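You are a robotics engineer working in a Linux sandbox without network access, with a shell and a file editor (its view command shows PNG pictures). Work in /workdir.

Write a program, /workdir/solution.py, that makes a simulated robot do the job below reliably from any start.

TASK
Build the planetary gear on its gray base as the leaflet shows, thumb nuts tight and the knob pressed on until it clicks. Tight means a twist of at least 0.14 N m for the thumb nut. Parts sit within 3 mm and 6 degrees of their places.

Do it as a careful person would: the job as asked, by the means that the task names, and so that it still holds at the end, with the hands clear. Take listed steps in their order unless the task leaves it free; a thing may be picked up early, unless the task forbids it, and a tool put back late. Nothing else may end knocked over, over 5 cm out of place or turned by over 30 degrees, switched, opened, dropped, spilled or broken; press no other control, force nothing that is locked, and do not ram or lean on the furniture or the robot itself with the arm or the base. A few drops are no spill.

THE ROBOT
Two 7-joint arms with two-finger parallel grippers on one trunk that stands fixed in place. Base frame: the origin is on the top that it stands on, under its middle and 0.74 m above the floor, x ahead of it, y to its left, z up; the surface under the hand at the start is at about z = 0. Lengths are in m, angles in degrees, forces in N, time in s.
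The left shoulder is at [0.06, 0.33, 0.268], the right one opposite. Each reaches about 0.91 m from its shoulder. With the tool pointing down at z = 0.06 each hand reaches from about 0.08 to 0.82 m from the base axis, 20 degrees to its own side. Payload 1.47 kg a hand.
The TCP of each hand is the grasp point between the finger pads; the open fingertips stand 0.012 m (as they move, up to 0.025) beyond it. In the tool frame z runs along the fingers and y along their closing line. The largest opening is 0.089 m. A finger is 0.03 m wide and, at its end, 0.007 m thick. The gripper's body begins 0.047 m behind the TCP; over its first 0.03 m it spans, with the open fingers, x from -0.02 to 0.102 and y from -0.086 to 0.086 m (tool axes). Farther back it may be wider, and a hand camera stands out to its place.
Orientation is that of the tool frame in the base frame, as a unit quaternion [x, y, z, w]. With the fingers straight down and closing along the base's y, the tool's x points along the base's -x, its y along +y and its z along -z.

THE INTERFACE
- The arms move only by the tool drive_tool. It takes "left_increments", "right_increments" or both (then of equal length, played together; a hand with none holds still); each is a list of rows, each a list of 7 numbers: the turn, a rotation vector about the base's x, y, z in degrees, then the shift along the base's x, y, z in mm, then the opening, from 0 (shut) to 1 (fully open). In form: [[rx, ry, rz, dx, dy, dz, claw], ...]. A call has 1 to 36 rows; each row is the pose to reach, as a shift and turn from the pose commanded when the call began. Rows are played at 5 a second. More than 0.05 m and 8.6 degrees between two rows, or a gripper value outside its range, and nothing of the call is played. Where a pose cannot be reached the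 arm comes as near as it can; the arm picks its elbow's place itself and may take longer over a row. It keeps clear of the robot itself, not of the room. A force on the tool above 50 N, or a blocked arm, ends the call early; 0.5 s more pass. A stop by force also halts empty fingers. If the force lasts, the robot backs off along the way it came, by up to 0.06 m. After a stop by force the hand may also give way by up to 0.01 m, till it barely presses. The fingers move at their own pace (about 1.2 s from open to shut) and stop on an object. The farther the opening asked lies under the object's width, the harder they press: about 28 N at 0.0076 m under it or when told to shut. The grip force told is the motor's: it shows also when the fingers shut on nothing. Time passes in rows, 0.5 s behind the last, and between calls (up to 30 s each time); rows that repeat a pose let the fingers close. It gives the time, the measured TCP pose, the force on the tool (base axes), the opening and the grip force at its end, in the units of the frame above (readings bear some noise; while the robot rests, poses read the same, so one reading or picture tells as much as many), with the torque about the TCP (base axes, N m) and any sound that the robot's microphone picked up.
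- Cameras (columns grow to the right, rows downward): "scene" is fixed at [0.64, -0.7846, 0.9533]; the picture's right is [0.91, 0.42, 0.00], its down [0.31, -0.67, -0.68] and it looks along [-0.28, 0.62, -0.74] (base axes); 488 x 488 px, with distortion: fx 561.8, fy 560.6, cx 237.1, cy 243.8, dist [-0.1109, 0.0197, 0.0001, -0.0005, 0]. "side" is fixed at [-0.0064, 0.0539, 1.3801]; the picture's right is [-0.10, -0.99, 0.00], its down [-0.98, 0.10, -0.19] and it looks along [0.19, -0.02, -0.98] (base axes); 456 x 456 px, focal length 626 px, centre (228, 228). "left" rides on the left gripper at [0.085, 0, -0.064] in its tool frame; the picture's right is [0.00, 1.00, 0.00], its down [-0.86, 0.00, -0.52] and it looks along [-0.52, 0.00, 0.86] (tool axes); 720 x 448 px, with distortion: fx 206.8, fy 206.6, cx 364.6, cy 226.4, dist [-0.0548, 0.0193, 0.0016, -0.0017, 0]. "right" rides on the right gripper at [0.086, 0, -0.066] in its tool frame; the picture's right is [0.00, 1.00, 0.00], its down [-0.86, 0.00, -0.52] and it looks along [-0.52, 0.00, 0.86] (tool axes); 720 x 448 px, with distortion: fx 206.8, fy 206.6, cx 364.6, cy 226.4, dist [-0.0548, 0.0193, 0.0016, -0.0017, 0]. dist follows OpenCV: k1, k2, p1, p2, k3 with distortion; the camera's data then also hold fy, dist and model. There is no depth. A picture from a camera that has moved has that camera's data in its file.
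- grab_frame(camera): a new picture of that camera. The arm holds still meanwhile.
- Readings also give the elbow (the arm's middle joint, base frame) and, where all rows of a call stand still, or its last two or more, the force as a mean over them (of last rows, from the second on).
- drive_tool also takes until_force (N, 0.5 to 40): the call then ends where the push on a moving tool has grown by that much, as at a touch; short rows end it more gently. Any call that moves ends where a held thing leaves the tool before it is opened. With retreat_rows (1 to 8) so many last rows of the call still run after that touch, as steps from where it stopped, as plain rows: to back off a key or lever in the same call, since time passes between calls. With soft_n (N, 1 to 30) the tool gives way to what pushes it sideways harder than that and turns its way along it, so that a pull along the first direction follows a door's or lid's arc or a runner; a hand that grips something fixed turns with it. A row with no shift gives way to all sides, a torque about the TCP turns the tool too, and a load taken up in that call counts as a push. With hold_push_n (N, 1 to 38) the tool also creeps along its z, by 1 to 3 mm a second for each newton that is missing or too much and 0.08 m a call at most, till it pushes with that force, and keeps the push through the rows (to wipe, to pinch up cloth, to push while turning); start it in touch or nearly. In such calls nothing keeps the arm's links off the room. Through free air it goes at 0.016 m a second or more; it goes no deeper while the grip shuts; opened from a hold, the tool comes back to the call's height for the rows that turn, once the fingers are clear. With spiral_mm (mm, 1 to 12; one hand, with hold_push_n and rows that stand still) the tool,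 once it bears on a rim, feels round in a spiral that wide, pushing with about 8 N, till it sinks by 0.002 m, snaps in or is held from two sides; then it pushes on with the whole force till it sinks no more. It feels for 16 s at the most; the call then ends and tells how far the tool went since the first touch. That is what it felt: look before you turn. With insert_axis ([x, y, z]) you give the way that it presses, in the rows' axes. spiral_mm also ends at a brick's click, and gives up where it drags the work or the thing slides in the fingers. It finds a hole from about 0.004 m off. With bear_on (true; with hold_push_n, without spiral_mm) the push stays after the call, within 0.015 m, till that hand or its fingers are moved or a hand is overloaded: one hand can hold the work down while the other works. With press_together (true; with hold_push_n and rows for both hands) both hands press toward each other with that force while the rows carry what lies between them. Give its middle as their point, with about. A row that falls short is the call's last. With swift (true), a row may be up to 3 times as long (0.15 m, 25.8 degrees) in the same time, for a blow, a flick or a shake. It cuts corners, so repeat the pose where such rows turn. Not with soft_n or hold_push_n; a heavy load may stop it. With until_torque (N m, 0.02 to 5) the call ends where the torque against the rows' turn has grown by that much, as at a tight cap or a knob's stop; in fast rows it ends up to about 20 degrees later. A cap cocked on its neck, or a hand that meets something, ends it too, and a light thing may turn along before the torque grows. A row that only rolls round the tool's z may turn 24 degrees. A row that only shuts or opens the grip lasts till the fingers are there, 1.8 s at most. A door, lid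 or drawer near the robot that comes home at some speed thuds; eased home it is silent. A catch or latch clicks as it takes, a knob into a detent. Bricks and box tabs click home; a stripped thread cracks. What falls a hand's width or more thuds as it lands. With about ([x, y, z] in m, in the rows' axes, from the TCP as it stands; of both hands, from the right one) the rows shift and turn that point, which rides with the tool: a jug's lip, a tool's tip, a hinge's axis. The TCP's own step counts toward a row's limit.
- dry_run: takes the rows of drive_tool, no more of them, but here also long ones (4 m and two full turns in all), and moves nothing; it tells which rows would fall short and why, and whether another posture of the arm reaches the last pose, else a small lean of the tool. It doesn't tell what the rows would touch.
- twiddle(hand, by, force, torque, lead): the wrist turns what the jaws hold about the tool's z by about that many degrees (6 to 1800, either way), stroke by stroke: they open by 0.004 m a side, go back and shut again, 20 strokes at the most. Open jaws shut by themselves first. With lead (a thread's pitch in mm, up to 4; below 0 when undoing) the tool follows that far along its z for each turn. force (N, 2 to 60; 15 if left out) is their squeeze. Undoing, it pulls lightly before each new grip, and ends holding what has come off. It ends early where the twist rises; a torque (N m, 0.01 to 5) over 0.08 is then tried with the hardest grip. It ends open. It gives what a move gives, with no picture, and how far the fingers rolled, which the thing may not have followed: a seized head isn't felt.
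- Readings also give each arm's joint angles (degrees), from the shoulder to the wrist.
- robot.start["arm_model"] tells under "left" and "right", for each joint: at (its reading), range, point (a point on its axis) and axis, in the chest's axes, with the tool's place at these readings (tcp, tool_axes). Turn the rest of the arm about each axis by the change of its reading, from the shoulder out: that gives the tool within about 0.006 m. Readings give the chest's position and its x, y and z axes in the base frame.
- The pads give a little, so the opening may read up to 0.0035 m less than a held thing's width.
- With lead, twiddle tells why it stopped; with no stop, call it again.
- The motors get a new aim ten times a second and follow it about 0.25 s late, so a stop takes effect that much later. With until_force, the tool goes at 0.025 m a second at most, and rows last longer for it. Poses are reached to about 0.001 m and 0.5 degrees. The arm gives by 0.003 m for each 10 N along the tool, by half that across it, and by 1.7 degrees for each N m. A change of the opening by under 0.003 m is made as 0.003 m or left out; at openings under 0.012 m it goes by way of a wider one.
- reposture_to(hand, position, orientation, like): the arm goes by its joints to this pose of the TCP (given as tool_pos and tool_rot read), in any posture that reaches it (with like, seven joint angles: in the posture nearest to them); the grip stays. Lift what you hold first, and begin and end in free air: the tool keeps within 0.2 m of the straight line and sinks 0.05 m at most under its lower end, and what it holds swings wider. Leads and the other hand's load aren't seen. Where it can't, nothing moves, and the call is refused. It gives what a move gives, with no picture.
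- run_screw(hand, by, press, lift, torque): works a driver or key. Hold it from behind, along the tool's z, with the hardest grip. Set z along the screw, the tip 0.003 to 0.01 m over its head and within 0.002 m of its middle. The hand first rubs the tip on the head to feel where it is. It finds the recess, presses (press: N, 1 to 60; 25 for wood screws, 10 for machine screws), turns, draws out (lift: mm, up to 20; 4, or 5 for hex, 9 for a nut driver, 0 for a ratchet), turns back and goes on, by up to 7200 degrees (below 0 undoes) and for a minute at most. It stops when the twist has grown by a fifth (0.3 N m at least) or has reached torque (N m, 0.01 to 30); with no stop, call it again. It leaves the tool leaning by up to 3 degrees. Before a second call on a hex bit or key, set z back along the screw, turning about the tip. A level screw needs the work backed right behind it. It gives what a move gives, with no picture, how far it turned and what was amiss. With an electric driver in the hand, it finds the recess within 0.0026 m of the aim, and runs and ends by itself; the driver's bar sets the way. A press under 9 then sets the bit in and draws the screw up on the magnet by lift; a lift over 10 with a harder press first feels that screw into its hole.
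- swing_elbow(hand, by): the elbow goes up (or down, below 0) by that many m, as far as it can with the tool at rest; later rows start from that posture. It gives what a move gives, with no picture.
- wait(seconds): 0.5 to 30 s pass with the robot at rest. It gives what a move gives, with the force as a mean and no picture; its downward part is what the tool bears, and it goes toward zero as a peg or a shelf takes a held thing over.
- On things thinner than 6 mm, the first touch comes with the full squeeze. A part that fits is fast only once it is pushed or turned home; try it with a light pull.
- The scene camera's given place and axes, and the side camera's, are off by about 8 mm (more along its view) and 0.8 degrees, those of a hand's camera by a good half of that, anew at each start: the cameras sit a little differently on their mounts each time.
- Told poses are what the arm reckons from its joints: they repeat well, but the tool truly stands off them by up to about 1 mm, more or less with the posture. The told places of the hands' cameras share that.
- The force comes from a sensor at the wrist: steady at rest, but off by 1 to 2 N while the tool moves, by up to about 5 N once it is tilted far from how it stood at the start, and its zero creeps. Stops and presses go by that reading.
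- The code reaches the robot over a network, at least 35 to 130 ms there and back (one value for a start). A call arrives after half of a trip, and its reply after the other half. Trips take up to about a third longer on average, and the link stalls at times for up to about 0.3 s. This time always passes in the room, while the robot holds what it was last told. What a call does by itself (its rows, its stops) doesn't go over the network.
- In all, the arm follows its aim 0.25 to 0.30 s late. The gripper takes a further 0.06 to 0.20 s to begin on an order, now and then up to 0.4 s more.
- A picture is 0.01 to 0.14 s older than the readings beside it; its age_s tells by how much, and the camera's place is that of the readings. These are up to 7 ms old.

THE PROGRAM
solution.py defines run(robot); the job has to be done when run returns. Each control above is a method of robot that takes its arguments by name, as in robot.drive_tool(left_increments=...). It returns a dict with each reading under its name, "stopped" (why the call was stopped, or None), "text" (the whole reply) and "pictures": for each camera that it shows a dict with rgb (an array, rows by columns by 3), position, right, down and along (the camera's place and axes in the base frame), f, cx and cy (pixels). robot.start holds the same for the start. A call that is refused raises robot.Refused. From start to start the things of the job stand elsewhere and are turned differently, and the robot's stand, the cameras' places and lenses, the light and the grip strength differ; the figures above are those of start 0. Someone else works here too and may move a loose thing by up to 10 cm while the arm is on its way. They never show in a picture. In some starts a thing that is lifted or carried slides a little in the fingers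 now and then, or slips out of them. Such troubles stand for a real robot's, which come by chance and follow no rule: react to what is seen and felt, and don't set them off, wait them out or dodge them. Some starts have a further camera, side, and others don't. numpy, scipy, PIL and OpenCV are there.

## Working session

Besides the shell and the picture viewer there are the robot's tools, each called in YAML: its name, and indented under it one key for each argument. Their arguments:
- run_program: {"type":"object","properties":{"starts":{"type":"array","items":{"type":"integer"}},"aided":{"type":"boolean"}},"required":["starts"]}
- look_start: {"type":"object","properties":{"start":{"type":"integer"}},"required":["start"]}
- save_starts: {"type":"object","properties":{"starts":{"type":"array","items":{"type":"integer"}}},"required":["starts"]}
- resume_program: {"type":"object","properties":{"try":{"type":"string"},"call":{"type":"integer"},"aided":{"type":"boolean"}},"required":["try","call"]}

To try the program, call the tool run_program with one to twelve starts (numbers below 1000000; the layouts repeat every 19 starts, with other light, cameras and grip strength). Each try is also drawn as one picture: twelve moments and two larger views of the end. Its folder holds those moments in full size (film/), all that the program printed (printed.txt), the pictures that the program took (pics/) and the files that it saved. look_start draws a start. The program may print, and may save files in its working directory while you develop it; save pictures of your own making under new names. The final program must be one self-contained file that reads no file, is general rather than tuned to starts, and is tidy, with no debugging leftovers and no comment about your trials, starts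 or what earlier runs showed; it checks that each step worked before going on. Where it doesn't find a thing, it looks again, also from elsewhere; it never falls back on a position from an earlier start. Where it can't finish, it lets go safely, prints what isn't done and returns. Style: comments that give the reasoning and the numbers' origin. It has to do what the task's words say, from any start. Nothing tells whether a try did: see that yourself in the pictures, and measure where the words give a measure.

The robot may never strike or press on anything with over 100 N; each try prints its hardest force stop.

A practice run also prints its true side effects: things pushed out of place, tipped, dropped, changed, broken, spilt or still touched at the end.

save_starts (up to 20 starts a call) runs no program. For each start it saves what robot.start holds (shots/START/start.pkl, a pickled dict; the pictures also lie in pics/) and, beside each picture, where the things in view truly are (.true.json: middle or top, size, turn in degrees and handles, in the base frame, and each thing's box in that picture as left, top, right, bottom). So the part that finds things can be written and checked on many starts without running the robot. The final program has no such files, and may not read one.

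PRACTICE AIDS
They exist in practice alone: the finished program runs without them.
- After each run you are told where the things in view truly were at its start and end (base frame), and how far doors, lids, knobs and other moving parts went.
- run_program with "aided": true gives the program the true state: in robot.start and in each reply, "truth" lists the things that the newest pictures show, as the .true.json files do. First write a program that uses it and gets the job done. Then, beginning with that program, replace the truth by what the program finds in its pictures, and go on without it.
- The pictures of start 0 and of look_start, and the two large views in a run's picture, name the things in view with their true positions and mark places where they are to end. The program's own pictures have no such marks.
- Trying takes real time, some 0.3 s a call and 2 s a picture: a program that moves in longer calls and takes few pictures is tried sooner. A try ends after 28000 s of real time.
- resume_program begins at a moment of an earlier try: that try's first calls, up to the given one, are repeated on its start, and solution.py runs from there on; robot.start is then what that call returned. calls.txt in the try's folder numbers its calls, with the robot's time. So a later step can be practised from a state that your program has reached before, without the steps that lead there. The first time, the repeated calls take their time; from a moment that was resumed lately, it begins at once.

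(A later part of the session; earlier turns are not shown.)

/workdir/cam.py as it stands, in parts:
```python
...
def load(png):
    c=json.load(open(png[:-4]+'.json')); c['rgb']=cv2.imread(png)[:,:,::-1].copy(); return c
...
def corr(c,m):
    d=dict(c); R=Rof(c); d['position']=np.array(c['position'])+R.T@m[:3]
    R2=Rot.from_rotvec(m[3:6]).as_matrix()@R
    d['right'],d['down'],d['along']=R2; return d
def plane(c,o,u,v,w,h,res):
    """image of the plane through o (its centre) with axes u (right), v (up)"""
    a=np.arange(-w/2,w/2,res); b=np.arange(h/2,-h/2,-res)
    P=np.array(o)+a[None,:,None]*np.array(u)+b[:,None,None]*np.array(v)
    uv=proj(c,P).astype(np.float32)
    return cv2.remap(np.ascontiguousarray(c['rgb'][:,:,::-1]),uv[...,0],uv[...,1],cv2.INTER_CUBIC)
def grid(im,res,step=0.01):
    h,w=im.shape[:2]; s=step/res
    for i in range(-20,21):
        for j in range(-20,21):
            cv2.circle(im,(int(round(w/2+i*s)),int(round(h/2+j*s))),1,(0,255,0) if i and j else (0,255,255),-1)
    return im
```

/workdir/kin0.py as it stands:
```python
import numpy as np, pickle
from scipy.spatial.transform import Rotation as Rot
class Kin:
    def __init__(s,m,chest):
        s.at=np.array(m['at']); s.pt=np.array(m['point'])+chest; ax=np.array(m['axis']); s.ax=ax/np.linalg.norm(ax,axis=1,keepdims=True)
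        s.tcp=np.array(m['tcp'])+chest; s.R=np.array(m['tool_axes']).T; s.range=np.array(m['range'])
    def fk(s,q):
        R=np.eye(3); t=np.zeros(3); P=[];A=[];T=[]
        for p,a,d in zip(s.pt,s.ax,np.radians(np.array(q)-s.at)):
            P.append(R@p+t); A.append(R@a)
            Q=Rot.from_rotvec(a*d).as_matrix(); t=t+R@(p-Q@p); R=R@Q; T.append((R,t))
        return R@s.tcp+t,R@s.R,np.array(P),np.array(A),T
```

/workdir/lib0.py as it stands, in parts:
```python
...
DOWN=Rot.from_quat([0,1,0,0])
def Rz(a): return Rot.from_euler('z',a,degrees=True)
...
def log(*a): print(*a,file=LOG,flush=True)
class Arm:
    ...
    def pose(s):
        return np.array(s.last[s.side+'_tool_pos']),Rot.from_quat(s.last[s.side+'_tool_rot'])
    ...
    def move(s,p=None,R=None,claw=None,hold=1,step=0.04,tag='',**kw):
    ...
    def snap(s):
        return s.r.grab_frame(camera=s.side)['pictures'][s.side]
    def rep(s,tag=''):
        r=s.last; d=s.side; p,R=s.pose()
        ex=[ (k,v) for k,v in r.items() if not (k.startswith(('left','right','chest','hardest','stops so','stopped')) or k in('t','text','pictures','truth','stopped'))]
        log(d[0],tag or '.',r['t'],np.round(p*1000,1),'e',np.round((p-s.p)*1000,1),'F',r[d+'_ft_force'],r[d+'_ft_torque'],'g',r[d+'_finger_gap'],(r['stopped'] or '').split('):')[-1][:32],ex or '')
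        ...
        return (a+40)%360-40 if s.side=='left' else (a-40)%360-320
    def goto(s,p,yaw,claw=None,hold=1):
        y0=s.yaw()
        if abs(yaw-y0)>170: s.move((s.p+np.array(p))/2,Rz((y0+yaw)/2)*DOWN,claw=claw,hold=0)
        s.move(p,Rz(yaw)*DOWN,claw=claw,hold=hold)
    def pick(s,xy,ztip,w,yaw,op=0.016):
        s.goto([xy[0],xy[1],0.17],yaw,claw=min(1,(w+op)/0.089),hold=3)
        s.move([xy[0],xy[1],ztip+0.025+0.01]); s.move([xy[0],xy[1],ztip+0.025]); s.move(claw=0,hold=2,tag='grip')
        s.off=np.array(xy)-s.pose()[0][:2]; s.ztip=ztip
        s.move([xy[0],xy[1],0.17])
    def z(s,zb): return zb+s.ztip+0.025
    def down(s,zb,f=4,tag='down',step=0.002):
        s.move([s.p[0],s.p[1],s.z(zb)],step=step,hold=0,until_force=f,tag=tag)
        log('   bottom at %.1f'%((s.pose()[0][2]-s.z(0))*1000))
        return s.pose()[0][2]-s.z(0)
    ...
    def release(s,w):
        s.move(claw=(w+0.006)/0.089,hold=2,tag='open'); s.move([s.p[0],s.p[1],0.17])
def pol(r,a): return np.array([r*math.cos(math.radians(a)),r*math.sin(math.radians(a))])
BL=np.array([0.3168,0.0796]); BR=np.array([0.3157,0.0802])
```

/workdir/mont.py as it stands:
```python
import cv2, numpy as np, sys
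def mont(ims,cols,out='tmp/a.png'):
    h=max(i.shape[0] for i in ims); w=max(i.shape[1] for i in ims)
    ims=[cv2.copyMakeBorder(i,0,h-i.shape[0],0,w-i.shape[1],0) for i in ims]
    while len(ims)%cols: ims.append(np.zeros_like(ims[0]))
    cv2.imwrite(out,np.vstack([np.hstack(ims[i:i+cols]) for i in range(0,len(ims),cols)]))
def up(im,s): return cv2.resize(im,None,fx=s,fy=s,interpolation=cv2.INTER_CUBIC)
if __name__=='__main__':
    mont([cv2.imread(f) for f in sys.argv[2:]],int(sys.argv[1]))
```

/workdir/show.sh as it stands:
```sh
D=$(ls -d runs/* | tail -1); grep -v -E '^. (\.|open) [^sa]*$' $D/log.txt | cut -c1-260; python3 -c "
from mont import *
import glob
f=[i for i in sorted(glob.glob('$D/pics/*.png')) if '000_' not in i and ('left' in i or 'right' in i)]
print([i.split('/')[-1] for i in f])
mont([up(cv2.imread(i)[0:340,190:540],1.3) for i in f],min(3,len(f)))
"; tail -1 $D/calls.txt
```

View /workdir/tmp/a.png

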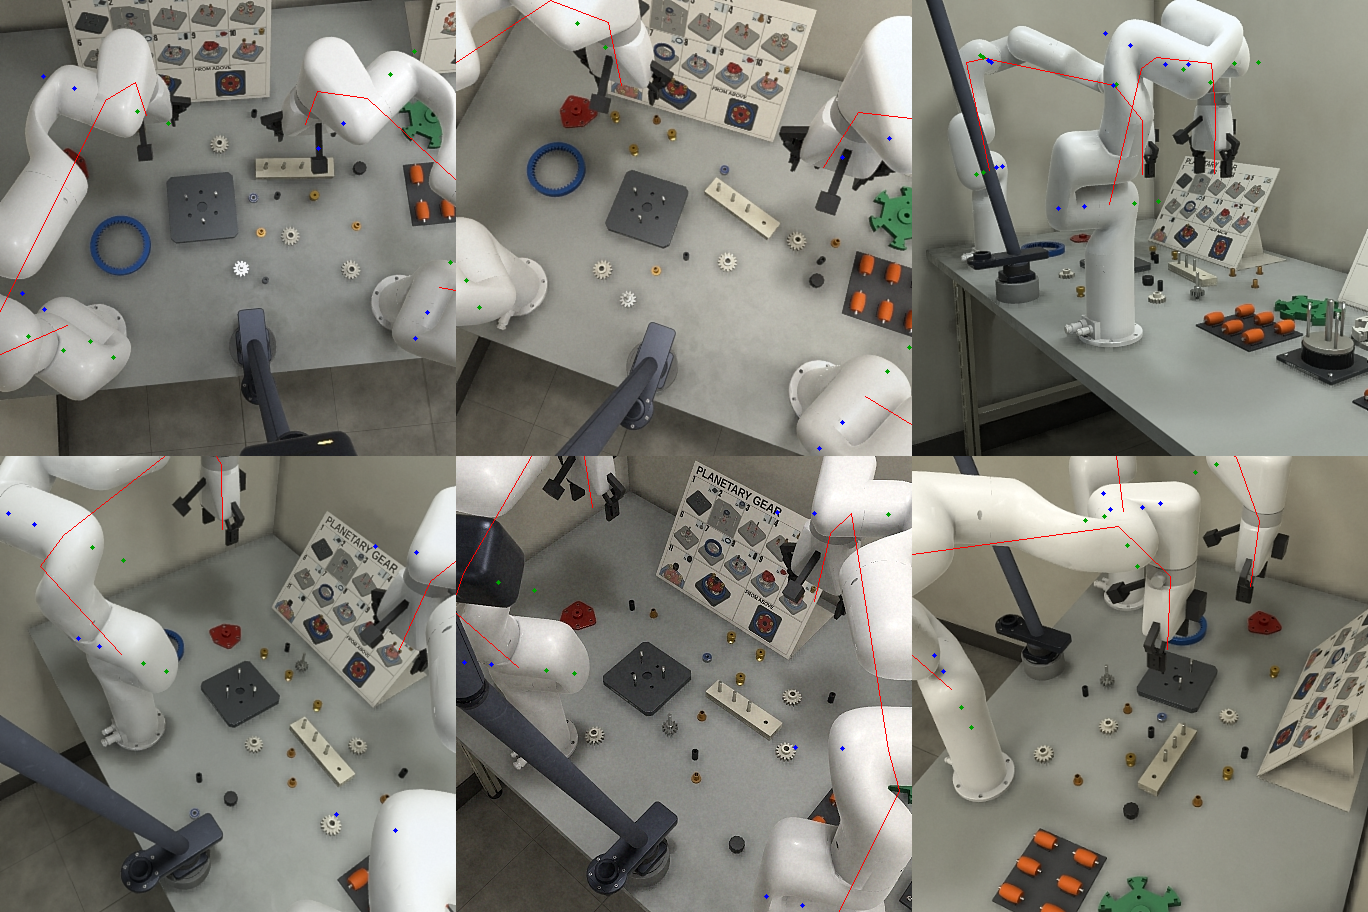

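```bash
cd /workdir; cat >> lib0.py <<'EOF'
def planar(side,p,yaw):
    sg=1 if side=='left' else -1
    dx,dy=p[0]-0.06,p[1]-0.33*sg
    b=math.degrees(math.atan2(dy,dx)); r=math.hypot(dx,dy)-0.076; h=p[2]+0.247-0.268
    a,c=math.hypot(0.293,0.0525),math.hypot(0.3425,0.0775); d=math.hypot(r,h)
    up=math.atan2(r,h)-math.acos((a*a+d*d-c*c)/(2*a*d))
    fo=math.atan2(r,h)+math.acos((c*c+d*d-a*a)/(2*c*d))
    j2=math.degrees(up-math.atan2(0.0525,0.293)); j4=math.degrees(fo+math.atan2(0.0775,0.3425))-j2
    j7=(yaw-b)*sg-180
    return [-b*sg,j2,0,j4,0,180-j2-j4,j7]
def repo(A,p,yaw):
    q=planar(A.side,p,yaw); q[6]=(q[6]+180)%360-180
    R=Rz(yaw)*DOWN
    t=A.last['t']
    A.last=A.r.reposture_to(hand=A.side,position=[float(x) for x in p],orientation=[float(x) for x in R.as_quat()],like=q)
    A.p,A.R=np.array(p,float),R
    A.rep('repo'); log('    ',np.round(q,1),A.last[A.side+'_joint angles'],np.round((A.pose()[1]*R.inv()).as_rotvec(degrees=True),1))
EOF
python3 -c "
from kin0 import *
exec(open('lib0.py').read())
d=pickle.load(open('shots/0/start.pkl','rb'))
for side in ('left','right'):
    k=Kin(d['arm_model'][side],np.array(d['chest position']))
    q=planar(side,[0.3,0.1,0.15],40); p,R=k.fk(q)[:2]; print(np.round(q),p,(Rot.from_matrix(R)*DOWN.inv()).as_rotvec(degrees=True))
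"
cp lib0.py solution.py; cat >> solution.py <<'EOF'
def run(robot):
    L=Arm(robot,'left'); R=Arm(robot,'right')
    repo(R,[0.4,-0.3,0.3],-30)
    repo(L,[0.45,0.35,0.18],90); log(L.last['text'])
    L.move([0.45,0.35,0.05]); L.move([0.45,0.35,0.18]); log(L.last['left_joint angles'])
    repo(L,[0.32,0.08,0.18],200)
    repo(L,[0.32,0.08,0.18],0)
    repo(L,[0.3,0.25,0.18],300)
    repo(L,[0.15,-0.1,0.18],180)
    repo(L,[0.45,0.35,0.35],90)
    repo(R,[0.32,0.08,0.18],-90)
    repo(R,[0.25,-0.3,0.18],-90)
    for p,yaw in (([0.144,-0.233,0.05],-135),([0.2,-0.233,0.05],-135),([0.24,-0.33,0.05],-90),([0.24,-0.33,0.05],-180),([0.22,-0.33,0.04],-90),([0.1,-0.0,0.04],-90),([0.1,-0.0,0.04],-180),([0.12,-0.05,0.04],-180),([0.07,-0.15,0.04],-180)):
        d=(np.array(p)-R.p)*1000
        r=robot.dry_run(right_increments=[[0,0,yaw+90,d[0],d[1],0,1],[0,0,yaw+90,*map(float,d),1]]); log(p,yaw,r['text'], list(r.keys()))
EOF
```

```text
[ 44. -21.   0. 151.   0.  49. -96.] [0.30022381 0.10012661 0.15029756] [7.20752649e-03 1.05912299e-02 4.00018935e+01]
[  61.    9.    0.  119.    0.   52. -159.] [0.30016659 0.10019683 0.15030827] [ 8.70721350e-03 -1.02891436e-03  3.99952667e+01]
```

run_program:
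  starts: [0]
  aided: true

```text
start 0: the program ran to its end; ended at 35 s after 20 calls; force stops 0; side effects: none; picture: runs/011_start0/film.png
truly, at the start (base frame, m): ball bearing middle [0.327, -0.037, 0.006], turned -159.0 degrees; planet pin middle [0.391, -0.07, 0.029], turned -95.0 degrees; flanged bushing middle [0.247, -0.046, 0.01], turned -73.0 degrees; planet gear middle [0.144, -0.233, 0.01], turned -151.0 degrees; tall spacer middle [0.325, -0.09, 0.013], turned -128.0 degrees; planet pin middle [0.387, -0.11, 0.029], turned -95.0 degrees; flanged bushing middle [0.241, -0.26, 0.01], turned -6.0 degrees; planet gear middle [0.46, 0.027, 0.01], turned -9.0 degrees; tall spacer middle [0.524, -0.059, 0.013], turned 57.0 degrees; planet pin middle [0.384, -0.15, 0.029], turned -95.0 degrees; flanged bushing middle [0.477, -0.206, 0.01], turned 61.0 degrees; planet gear middle [0.232, -0.109, 0.01], turned -101.0 degrees; tall spacer middle [0.138, -0.043, 0.013], turned 138.0 degrees; sun gear middle [0.169, 0.007, 0.032], turned 80.0 degrees; ring gear middle [0.247, 0.267, 0.009], turned -85.0 degrees; carrier plate middle [0.434, 0.373, 0.009], turned -30.0 degrees
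truly, at the end (base frame, m): ball bearing middle [0.327, -0.037, 0.006], turned -159.0 degrees; planet pin middle [0.391, -0.07, 0.029], turned -95.0 degrees; flanged bushing middle [0.247, -0.046, 0.01], turned -73.0 degrees; planet gear middle [0.144, -0.233, 0.01], turned -151.0 degrees; tall spacer middle [0.325, -0.09, 0.013], turned -128.0 degrees; planet pin middle [0.387, -0.11, 0.029], turned -95.0 degrees; flanged bushing middle [0.241, -0.26, 0.01], turned -6.0 degrees; planet gear middle [0.46, 0.027, 0.01], turned -9.0 degrees; tall spacer middle [0.524, -0.059, 0.013], turned 57.0 degrees; planet pin middle [0.384, -0.15, 0.029], turned -95.0 degrees; flanged bushing middle [0.477, -0.206, 0.01], turned 61.0 degrees; planet gear middle [0.232, -0.109, 0.01], turned -101.0 degrees; tall spacer middle [0.138, -0.043, 0.013], turned 138.0 degrees; sun gear middle [0.169, 0.007, 0.032], turned 80.0 degrees; ring gear middle [0.247, 0.267, 0.009], turned -85.0 degrees; carrier plate middle [0.434, 0.373, 0.009], turned -30.0 degrees
```

```bash
cd /workdir; D=$(ls -d runs/* | tail -1); grep -v -E '^(left_|right_|chest)' $D/log.txt | cut -c1-420
```

```text
r repo 1.8 [ 399.9 -300.   300.2] e [-0.1  0.   0.2] F [0.2, 0.0, 0.0] [-0.01, 0.03, 0.02] g 0.0889  
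     [   5.   -26.9    0.   130.6    0.    76.3 -145. ] [4.8, -26.8, 0.2, 130.5, 0.0, 76.4, -144.9] [-0.1  0.1 -0. ]
l repo 3.9 [449.5 350.5 180.5] e [-0.5  0.5  0.5] F [-0.1, -0.2, 0.1] [0.03, 0.0, 0.01] g 0.0889  
     [ -2.9 -11.7   0.  137.7   0.   54.  -92.9] [-1.6, -11.6, -1.3, 137.5, -0.4, 54.4, -92.4] [0.  0.3 0.2]
t: 3.9
l . 5.5 [449.4 349.8  50.2] e [-0.6 -0.2  0.2] F [0.3, -0.4, 0.0] [0.06, 0.05, 0.0] g 0.0889  
l . 7.2 [450.1 349.9 179.7] e [ 0.1 -0.1 -0.3] F [0.0, 0.0, -0.1] [0.0, 0.01, 0.01] g 0.0889  
[-1.2, -11.7, -1.6, 137.8, -0.6, 53.9, -92.4]
l repo 11.1 [319.9  79.5 180.2] e [-0.1 -0.5  0.2] F [0.2, -0.2, -0.3] [0.03, 0.04, 0.0] g 0.0889  
     [ 43.9 -17.7   0.  143.2   0.   54.4  63.9] [41.9, -17.7, 2.0, 143.2, 0.6, 54.5, 63.4] [ 0.1 -0.1 -0.1]
l repo 15.8 [320.3  80.  179.6] e [ 0.3  0.  -0.4] F [-0.3, -0.1, 0.0] [0.02, -0.04, 0.0] g 0.0889  
     [  43.9  -17.7    0.   143.2    0.    54.4 -136.1] [45.8, -17.6, -1.9, 143.3, -0.7, 54.4, -135.4] [0.  0.  0.2]
l repo 22.0 [300.3 249.8 180.5] e [ 0.3 -0.2  0.5] F [0.2, -0.3, 0.2] [0.04, 0.03, 0.0] g 0.0889  
     [ 18.4 -43.2   0.  160.9   0.   62.3 138.4] [19.6, -43.3, -1.1, 160.9, -0.9, 62.2, 139.2] [-0.1 -0.1 -0. ]
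l repo 24.0 [ 149.3 -100.5  179.7] e [-0.7 -0.5 -0.3] F [0.0, -0.1, -0.1] [0.0, -0.01, 0.01] g 0.0889  
     [ 78.2  -2.5   0.  128.1   0.   54.5  78.2] [74.0, -2.5, 4.2, 128.2, 0.3, 54.2, 77.7] [-0.2  0.  -0.3]
l repo 28.2 [450.4 350.4 350.5] e [0.4 0.4 0.5] F [0.1, -0.3, 0.2] [0.05, 0.01, 0.02] g 0.0889  
     [ -2.9 -16.9   0.  114.2   0.   82.7 -92.9] [-1.4, -17.0, -1.4, 114.3, -0.2, 82.6, -92.8] [-0.2 -0.2  0. ]
r repo 31.2 [320.2  80.2 179.9] e [ 0.2  0.2 -0.1] F [0.0, -0.1, 0.0] [0.0, -0.02, 0.01] g 0.0889  
     [ 57.6   5.9   0.  118.1   0.   56.  -32.4] [55.8, 6.0, 1.7, 117.9, 0.1, 56.2, -32.6] [-0.   0.3  0.2]
r repo 33.4 [ 249.8 -300.1  179.7] e [-0.2 -0.1 -0.3] F [0.3, -0.2, -0.1] [0.02, 0.02, 0.0] g 0.0889  
     [  9.  -62.    0.  168.8   0.   73.2 -81. ] [8.8, -62.0, -0.1, 168.9, 0.2, 73.1, -81.1] [ 0.2  0.2 -0.2]
[0.144, -0.233, 0.05] -135 right hand would fall short: row 2 (row 2: the arm would meet the robot's body; short by 0.091 m and 0.0 degrees; another posture of the arm reaches the last pose) ['stopped', 'text', 'right hand would fall short', 'truth', 'pictures']
[0.2, -0.233, 0.05] -135 right hand would fall short: row 2 (row 2: the arm would meet the robot's body; short by 0.008 m and 0.0 degrees; another posture of the arm reaches the last pose) ['stopped', 'text', 'right hand would fall short', 'truth', 'pictures']
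[0.24, -0.33, 0.05] -90 every row is in reach ['stopped', 'text', 'every row is in reach', 'truth', 'pictures']
[0.24, -0.33, 0.05] -180 every row is in reach ['stopped', 'text', 'every row is in reach', 'truth', 'pictures']
[0.22, -0.33, 0.04] -90 right hand would fall short: row 2 (row 2: joint 2, 4 at its end (1 is at the shoulder); short by 0.024 m and 0.0 degrees; no clear posture reaches the last pose from here; it does with the tool turned by [0.0, 15.0, 0.0] degrees about the base axes) ['stopped', 'text', 'right hand would fall short', 'truth', 'pictures']
[0.1, -0.0, 0.04] -90 right hand would fall short: row 2 (row 2: the arm would meet the robot's body; short by 0.023 m and 0.0 degrees; no clear posture reaches the last pose from here; it does with the tool turned by [0.0, 30.0, 0.0] degrees about the base axes) ['stopped', 'text', 'right hand would fall short', 'truth', 'pictures']
[0.1, -0.0, 0.04] -180 every row is in reach ['stopped', 'text', 'every row is in reach', 'truth', 'pictures']
[0.12, -0.05, 0.04] -180 every row is in reach ['stopped', 'text', 'every row is in reach', 'truth', 'pictures']
[0.07, -0.15, 0.04] -180 right hand would fall short: row 2 (row 2: the arm would meet the robot's body; short by 0.012 m and 0.0 degrees; another posture of the arm reaches the last pose) ['stopped', 'text', 'right hand would fall short', 'truth', 'pictures']
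```

```bash
cd /workdir; python3 - <<'EOF'
s=open('lib0.py').read()
a=s.index("    def goto("); b=s.index("    def pick(")
s=s[:a]+'''    def goto(s,p,yaw,claw=None,hold=1):
        if claw is not None: s.move(claw=claw,hold=0)
        repo(s,p,yaw)
'''+s[b:]
s=s.replace("""    A.rep('repo'); log('    ',np.round(q,1),A.last[A.side+'_joint angles'],np.round((A.pose()[1]*R.inv()).as_rotvec(degrees=True),1))""","    A.rep()")
open('lib0.py','w').write(s)
EOF
cp lib0.py solution.py; cat >> solution.py <<'EOF'
def run(robot):
    L=Arm(robot,'left'); R=Arm(robot,'right'); L.claw=0
    L.release(0.008)
    C=np.array([0.2475,0.2675])
    g=C+pol(0.058,-55)
    L.goto([*g,0.15],35,claw=0.4)
    for zt in (0.016,0.015,0.014,0.011):
        L.move([*g,zt+0.025],claw=0.4,hold=2); L.move(claw=0,hold=2,tag='grip %.3f'%zt)
        if zt>0.012: L.move(claw=0.4,hold=2)
    L.ztip=0.011
    L.move([*g,0.17]); L.snap()
    xy=BL+pol(0.057,-85)
    L.goto([*xy,0.17],5); L.move([*xy,L.z(0.04)]); L.snap()
    L.down(0.024); L.snap()
    for a in (2,4,6,8):
        L.move(L.p+[0,0,0.004]); xy=BL+pol(0.057,-85+a); L.move([*xy,L.p[2]],Rz(5+a)*DOWN)
        if L.down(0.024)<0.026: break
    L.snap()
    L.release(0.018)
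    L.goto([BR[0]+0.07,BR[1],0.12],0); L.snap(); L.move(L.p+[0,0,0.05])
EOF
```

```text
(no output)
```

resume_program:
  try: "008_start0"
  call: 146
  aided: true

```text
start 0: the program ran to its end; ended at 360 s after 31 calls; force stops 0; side effects: none; picture: runs/012_start0/film.png
truly, at the start (base frame, m): ball bearing middle [0.327, -0.037, 0.006], turned -159.0 degrees; planet pin middle [0.391, -0.07, 0.029], turned -95.0 degrees; flanged bushing middle [0.247, -0.046, 0.01], turned -73.0 degrees; planet gear middle [0.144, -0.233, 0.01], turned -151.0 degrees; tall spacer middle [0.325, -0.09, 0.013], turned -128.0 degrees; planet pin middle [0.387, -0.11, 0.029], turned -95.0 degrees; flanged bushing middle [0.241, -0.26, 0.01], turned -6.0 degrees; planet gear middle [0.46, 0.027, 0.01], turned -9.0 degrees; tall spacer middle [0.524, -0.059, 0.013], turned 57.0 degrees; planet pin middle [0.384, -0.15, 0.029], turned -95.0 degrees; flanged bushing middle [0.477, -0.206, 0.01], turned 61.0 degrees; planet gear middle [0.232, -0.109, 0.01], turned -101.0 degrees; tall spacer middle [0.138, -0.043, 0.013], turned 138.0 degrees; sun gear middle [0.169, 0.007, 0.032], turned 80.0 degrees; ring gear middle [0.247, 0.267, 0.009], turned -85.0 degrees; carrier plate middle [0.434, 0.373, 0.009], turned -30.0 degrees
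truly, at the end (base frame, m): planet pin middle [0.348, 0.08, 0.029], turned -87.0 degrees; flanged bushing middle [0.349, 0.08, 0.028], turned -169.0 degrees; planet gear middle [0.298, 0.051, 0.032], turned 82.0 degrees; tall spacer middle [0.325, -0.09, 0.013], turned -128.0 degrees; planet pin middle [0.298, 0.109, 0.029], turned -92.0 degrees; flanged bushing middle [0.299, 0.11, 0.028], turned -155.0 degrees; planet gear middle [0.349, 0.08, 0.032], turned -107.0 degrees; tall spacer middle [0.524, -0.059, 0.013], turned 57.0 degrees; planet pin middle [0.298, 0.051, 0.029], turned -88.0 degrees; flanged bushing middle [0.298, 0.051, 0.028], turned 29.0 degrees; planet gear middle [0.298, 0.11, 0.032], turned 104.0 degrees; tall spacer middle [0.138, -0.043, 0.013], turned 138.0 degrees; sun gear middle [0.315, 0.08, 0.044], turned 79.0 degrees; ring gear middle [0.243, 0.269, 0.009], turned -83.0 degrees; carrier plate middle [0.434, 0.373, 0.009], turned -30.0 degrees; thumb nut middle [0.513, 0.203, 0.011], turned 172.0 degrees
```

```bash
cd /workdir; bash show.sh
```

```text
l grip 0.016 326.4 [280.6 220.5  42.5] e [-0.2  0.5  1.5] F [-0.5, 0.7, 3.2] [0.05, 0.04, 0.02] g 0.0  
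l grip 0.015 331.4 [281.4 219.4  42.4] e [ 0.6 -0.6  2.4] F [0.3, 0.0, 0.2] [0.01, 0.07, 0.0] g 0.0  the held thing left the tool; t 
l grip 0.014 336.6 [281.9 219.9  42.6] e [ 1.1 -0.1  3.6] F [-0.7, 0.5, 8.2] [-0.01, 0.15, 0.0] g 0.0  
l grip 0.011 341.7 [280.8 219.6  35.9] e [ 0.  -0.4 -0.1] F [0.4, -0.2, -0.2] [-0.02, 0.26, 0.01] g 0.016  
l down 350.2 [322.2  22.8  59.8] e [ 0.4 -0.  -0.2] F [0.3, -0.1, 0.1] [0.0, 0.04, 0.0] g 0.0  
   bottom at 23.8
l down 353.5 [323.2  22.5  60.4] e [-0.5 -0.5  0.4] F [0.6, 0.1, -0.1] [-0.02, 0.08, 0.0] g 0.0  
   bottom at 24.4
['198_left.png', '201_left.png', '204_left.png', '208_left.png', '212_left.png']
177 359.6 s drive_tool
```

View /workdir/tmp/a.png

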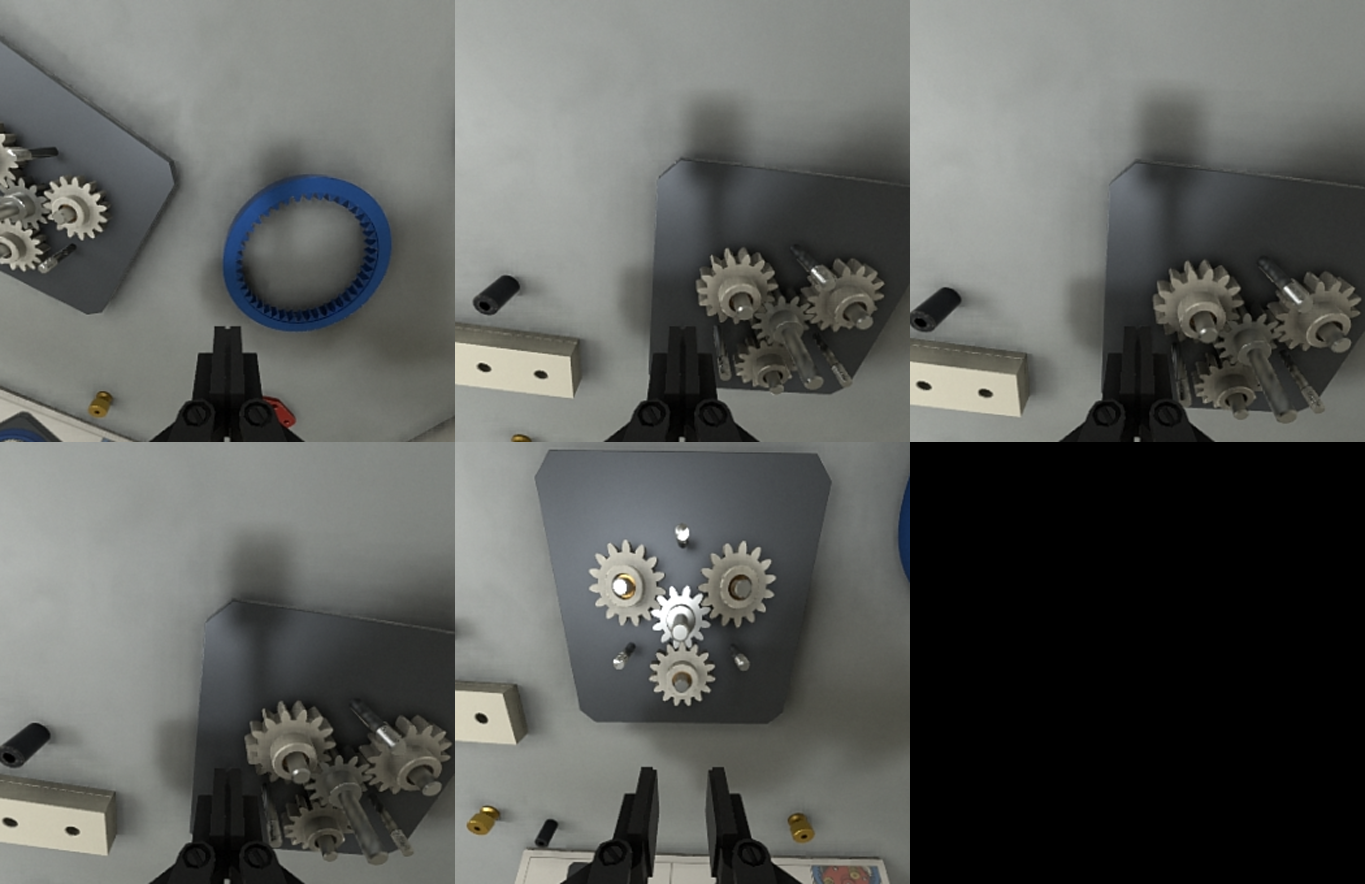

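```bash
cd /workdir; sed -n 4,20p runs/012_start0/log.txt | cut -c1-200; python3 -c "
from cam import *
from mont import *
mL=np.load('tmp/cal_left.npy')
c=corr(load('runs/010_start0/pics/186_left.png'),mL); c2=corr(load('runs/009_start0/pics/187_left.png'),mL)
mont([up(c['rgb'][170:350,330:550,::-1],3.5),grid(plane(c2,[0.2475-0.01,0.2675-0.05,0.018],[0,-1,0],[1,0,0],0.06,0.06,0.0001),0.0001,0.005)],2)
"
```

```text
l . 322.7 [280.4 220.3 149.6] e [-0.4  0.3 -0.4] F [0.5, -0.1, -0.2] [0.02, 0.07, 0.0] g 0.0353  
l . 324.3 [280.4 220.6  41.6] e [-0.4  0.6  0.6] F [0.4, 0.1, -0.3] [-0.03, 0.05, 0.0] g 0.0353  
l grip 0.016 326.4 [280.6 220.5  42.5] e [-0.2  0.5  1.5] F [-0.5, 0.7, 3.2] [0.05, 0.04, 0.02] g 0.0  
l . 328.2 [280.4 219.9  41.1] e [-0.4 -0.1  0.1] F [0.1, 0.0, -0.4] [-0.01, 0.01, 0.0] g 0.0361  
l . 329.5 [280.5 219.9  40.1] e [-0.3 -0.1  0.1] F [0.2, 0.0, -0.4] [-0.02, 0.02, 0.0] g 0.0361  
l grip 0.015 331.4 [281.4 219.4  42.4] e [ 0.6 -0.6  2.4] F [0.3, 0.0, 0.2] [0.01, 0.07, 0.0] g 0.0  the held thing left the tool; t 
l . 333.2 [281.5 219.4  42.4] e [0.1 0.  0. ] F [0.7, 0.0, -0.4] [-0.01, 0.1, 0.0] g 0.0361  
l . 334.5 [281.  220.4  39.5] e [0.2 0.4 0.5] F [0.5, 0.0, -0.2] [-0.01, 0.08, 0.0] g 0.0361  
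l grip 0.014 336.6 [281.9 219.9  42.6] e [ 1.1 -0.1  3.6] F [-0.7, 0.5, 8.2] [-0.01, 0.15, 0.0] g 0.0  
l . 338.6 [281.6 220.1  42.6] e [0.8 0.1 3.6] F [0.6, 0.0, -0.2] [-0.01, 0.09, 0.0] g 0.0361  
l . 339.9 [280.9 219.5  36. ] e [ 0.1 -0.5 -0. ] F [0.5, -0.2, -0.3] [0.02, 0.07, -0.01] g 0.0361  
l grip 0.011 341.7 [280.8 219.6  35.9] e [ 0.  -0.4 -0.1] F [0.4, -0.2, -0.2] [-0.02, 0.26, 0.01] g 0.016  
l . 342.9 [280.6 220.3 133.9] e [ -0.2   0.3 -36.1] F [0.6, 0.2, -0.2] [-0.03, 0.11, 0.0] g 0.0  the held thing left the tool; t 
l . 345.3 [322.2  24.1 170. ] e [0.4 1.3 0. ] F [0.5, 0.0, -0.5] [-0.01, 0.08, -0.01] g 0.0  
l . 347.6 [322.2  23.2  76.1] e [0.4 0.4 0.1] F [0.4, 0.0, -0.2] [-0.02, 0.06, 0.0] g 0.0  
l down 350.2 [322.2  22.8  59.8] e [ 0.4 -0.  -0.2] F [0.3, -0.1, 0.1] [0.0, 0.04, 0.0] g 0.0  
   bottom at 23.8
```

View /workdir/tmp/a.png

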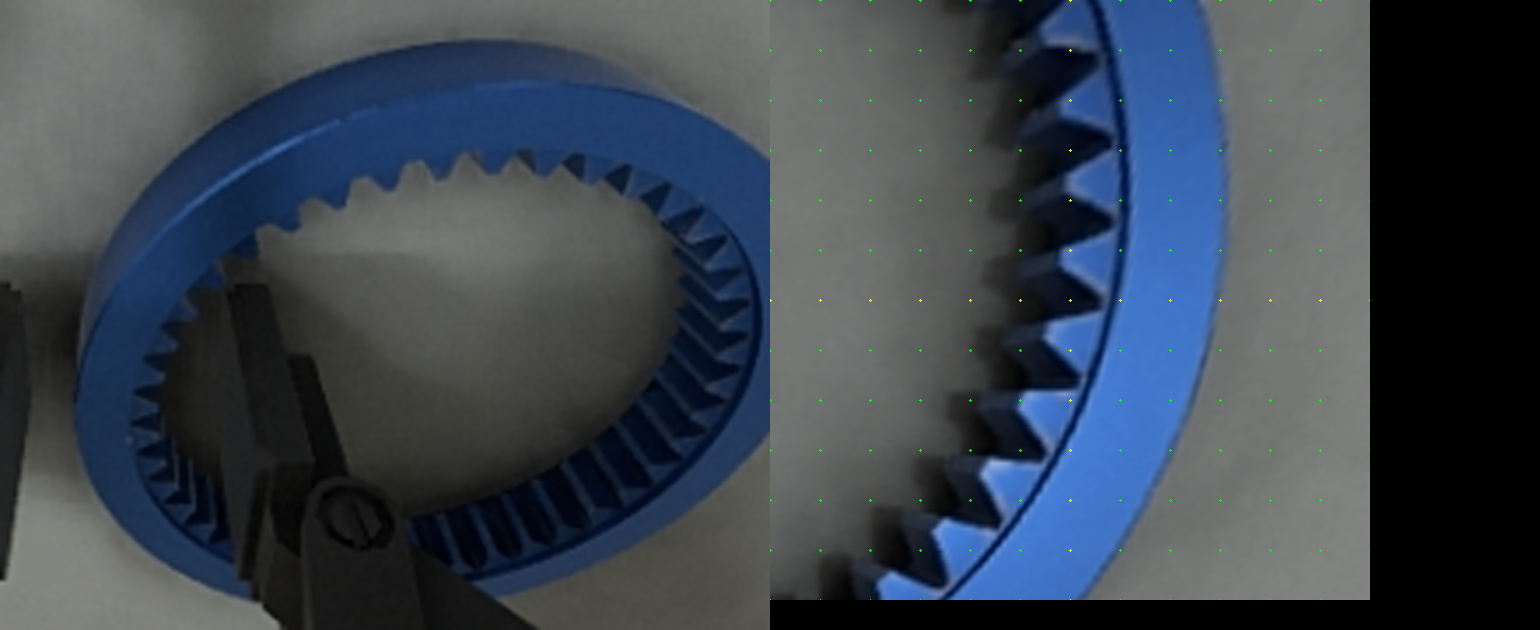

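```bash
cd /workdir; cp lib0.py solution.py; cat >> solution.py <<'EOF'
def run(robot):
    L=Arm(robot,'left'); R=Arm(robot,'right'); L.claw=0
    L.release(0.008)
    C=np.array([0.2475,0.2675])
    g=C+pol(0.057,-55)
    L.goto([*g,0.15],35,claw=0.4)
    for zt in (0.002,0.005,0.007,0.009):
        L.move([*g,zt+0.025],claw=0.4,hold=2); L.move(claw=0,hold=2,tag='grip %.3f'%zt); L.snap()
        L.move([*g,zt+0.025+0.015],step=0.005,tag='lifted'); L.last=robot.wait(seconds=5); L.rep('wait'); L.snap()
        L.ztip=zt; L.down(-0.002,f=3)
        L.move(claw=0.4,hold=2)
EOF
```

```text
(no output)
```

resume_program:
  try: "008_start0"
  call: 146
  aided: true

```text
start 0: the program ran to its end; ended at 383 s after 36 calls; force stops 0; side effects: none; picture: runs/013_start0/film.png
truly, at the start (base frame, m): ball bearing middle [0.327, -0.037, 0.006], turned -159.0 degrees; planet pin middle [0.391, -0.07, 0.029], turned -95.0 degrees; flanged bushing middle [0.247, -0.046, 0.01], turned -73.0 degrees; planet gear middle [0.144, -0.233, 0.01], turned -151.0 degrees; tall spacer middle [0.325, -0.09, 0.013], turned -128.0 degrees; planet pin middle [0.387, -0.11, 0.029], turned -95.0 degrees; flanged bushing middle [0.241, -0.26, 0.01], turned -6.0 degrees; planet gear middle [0.46, 0.027, 0.01], turned -9.0 degrees; tall spacer middle [0.524, -0.059, 0.013], turned 57.0 degrees; planet pin middle [0.384, -0.15, 0.029], turned -95.0 degrees; flanged bushing middle [0.477, -0.206, 0.01], turned 61.0 degrees; planet gear middle [0.232, -0.109, 0.01], turned -101.0 degrees; tall spacer middle [0.138, -0.043, 0.013], turned 138.0 degrees; sun gear middle [0.169, 0.007, 0.032], turned 80.0 degrees; ring gear middle [0.247, 0.267, 0.009], turned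 -85.0 degrees; carrier plate middle [0.434, 0.373, 0.009], turned -30.0 degrees
truly, at the end (base frame, m): planet pin middle [0.348, 0.08, 0.029], turned -87.0 degrees; planet gear middle [0.298, 0.051, 0.032], turned 82.0 degrees; tall spacer middle [0.325, -0.09, 0.013], turned -128.0 degrees; planet pin middle [0.298, 0.109, 0.029], turned -92.0 degrees; planet gear middle [0.349, 0.08, 0.032], turned -107.0 degrees; tall spacer middle [0.524, -0.059, 0.013], turned 57.0 degrees; planet pin middle [0.298, 0.051, 0.029], turned -88.0 degrees; planet gear middle [0.298, 0.11, 0.032], turned 104.0 degrees; tall spacer middle [0.138, -0.043, 0.013], turned 138.0 degrees; sun gear middle [0.315, 0.08, 0.044], turned 79.0 degrees; ring gear middle [0.247, 0.267, 0.009], turned -85.0 degrees; carrier plate middle [0.434, 0.373, 0.009], turned -30.0 degrees; thumb nut middle [0.513, 0.203, 0.011], turned 172.0 degrees; thumb nut middle [0.51, -0.122, 0.011], turned 18.0 degrees; thumb nut middle [0.317, -0.173, 0.011], turned 45.0 degrees; hand knob middle [0.371, -0.283, 0.011], turned 173.0 degrees
```

```bash
cd /workdir; bash show.sh; D=$(ls -d runs/* | tail -1); python3 -c "
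from mont import *
import glob
f=[i for i in sorted(glob.glob('$D/pics/*left.png')) if '000_' not in i]
mont([up(cv2.imread(i)[170:370,310:570],1.3) for i in f],4)
"
```

```text
l grip 0.002 326.4 [280.2 220.9  26.8] e [ 0.   0.1 -0.2] F [0.9, 0.3, -0.1] [0.05, -0.01, -0.03] g 0.0175  
l lifted 328.0 [280.3 220.6  42.4] e [ 0.1 -0.2  0.4] F [0.3, 0.0, -2.7] [-0.11, -0.04, -0.01] g 0.0175  
l wait 333.6 [280.2 220.7  42.2] e [ 0.  -0.1  0.2] F [0.4, -0.2, -2.8] [-0.09, -0.03, -0.01] g 0.0175  
l down 336.4 [280.1 220.7  26.8] e [-0.1 -0.1  1.8] F [0.7, -0.4, -2.7] [-0.06, 0.04, -0.01] g 0.0175  the force on the tool changed b 
   bottom at -0.2
l grip 0.005 341.3 [280.3 220.6  29.8] e [ 0.1 -0.2 -0.2] F [0.7, 0.6, 0.1] [0.06, 0.16, -0.04] g 0.0175  
l lifted 342.9 [280.  221.4  44.8] e [-0.2  0.6 -0.2] F [0.3, 0.0, -2.7] [-0.11, -0.03, 0.0] g 0.0175  
l wait 348.5 [280.1 221.4  44.8] e [-0.1  0.6 -0.2] F [0.3, 0.0, -2.4] [-0.12, -0.04, 0.0] g 0.0175  
l down 351.4 [280.4 220.9  30.1] e [0.2 0.1 2.1] F [0.5, 0.1, -2.5] [-0.13, -0.01, 0.01] g 0.0175  the force on the tool changed b 
   bottom at 0.1
l grip 0.007 356.2 [280.1 221.   31.8] e [-0.1  0.2 -0.2] F [0.8, -0.1, -0.1] [-0.08, 0.24, -0.02] g 0.0175  
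l lifted 357.8 [279.6 220.3  46.8] e [-0.6 -0.5 -0.2] F [0.3, -0.1, -2.8] [-0.09, -0.04, 0.0] g 0.0175  
l wait 363.4 [279.6 220.3  46.7] e [-0.6 -0.5 -0.3] F [0.7, 0.0, -2.9] [-0.11, 0.01, 0.0] g 0.0175  
l down 366.2 [279.6 221.   32.3] e [-0.6  0.2  2.3] F [0.6, -0.2, -2.8] [-0.09, 0.01, 0.0] g 0.0175  the force on the tool changed b 
   bottom at 0.3
l grip 0.009 370.9 [281.1 220.8  33.1] e [ 0.9 -0.  -0.9] F [0.0, 0.2, 0.1] [-0.02, 0.21, -0.03] g 0.0175  
l lifted 372.5 [280.7 220.8  48.6] e [ 0.5 -0.  -0.4] F [0.5, 0.0, -3.0] [-0.13, 0.0, 0.0] g 0.0175  
l wait 378.1 [280.7 220.8  48.5] e [ 0.5 -0.  -0.5] F [0.5, -0.1, -2.7] [-0.11, 0.0, 0.0] g 0.0175  
l down 380.9 [280.6 220.5  33.2] e [ 0.4 -0.3  1.2] F [0.4, 0.0, -2.5] [-0.12, -0.03, 0.0] g 0.0175  the force on the tool changed b 
   bottom at -0.8
['187_left.png', '191_left.png', '196_left.png', '199_left.png', '205_left.png', '208_left.png', '214_left.png', '217_left.png']
182 382.6 s drive_tool
```

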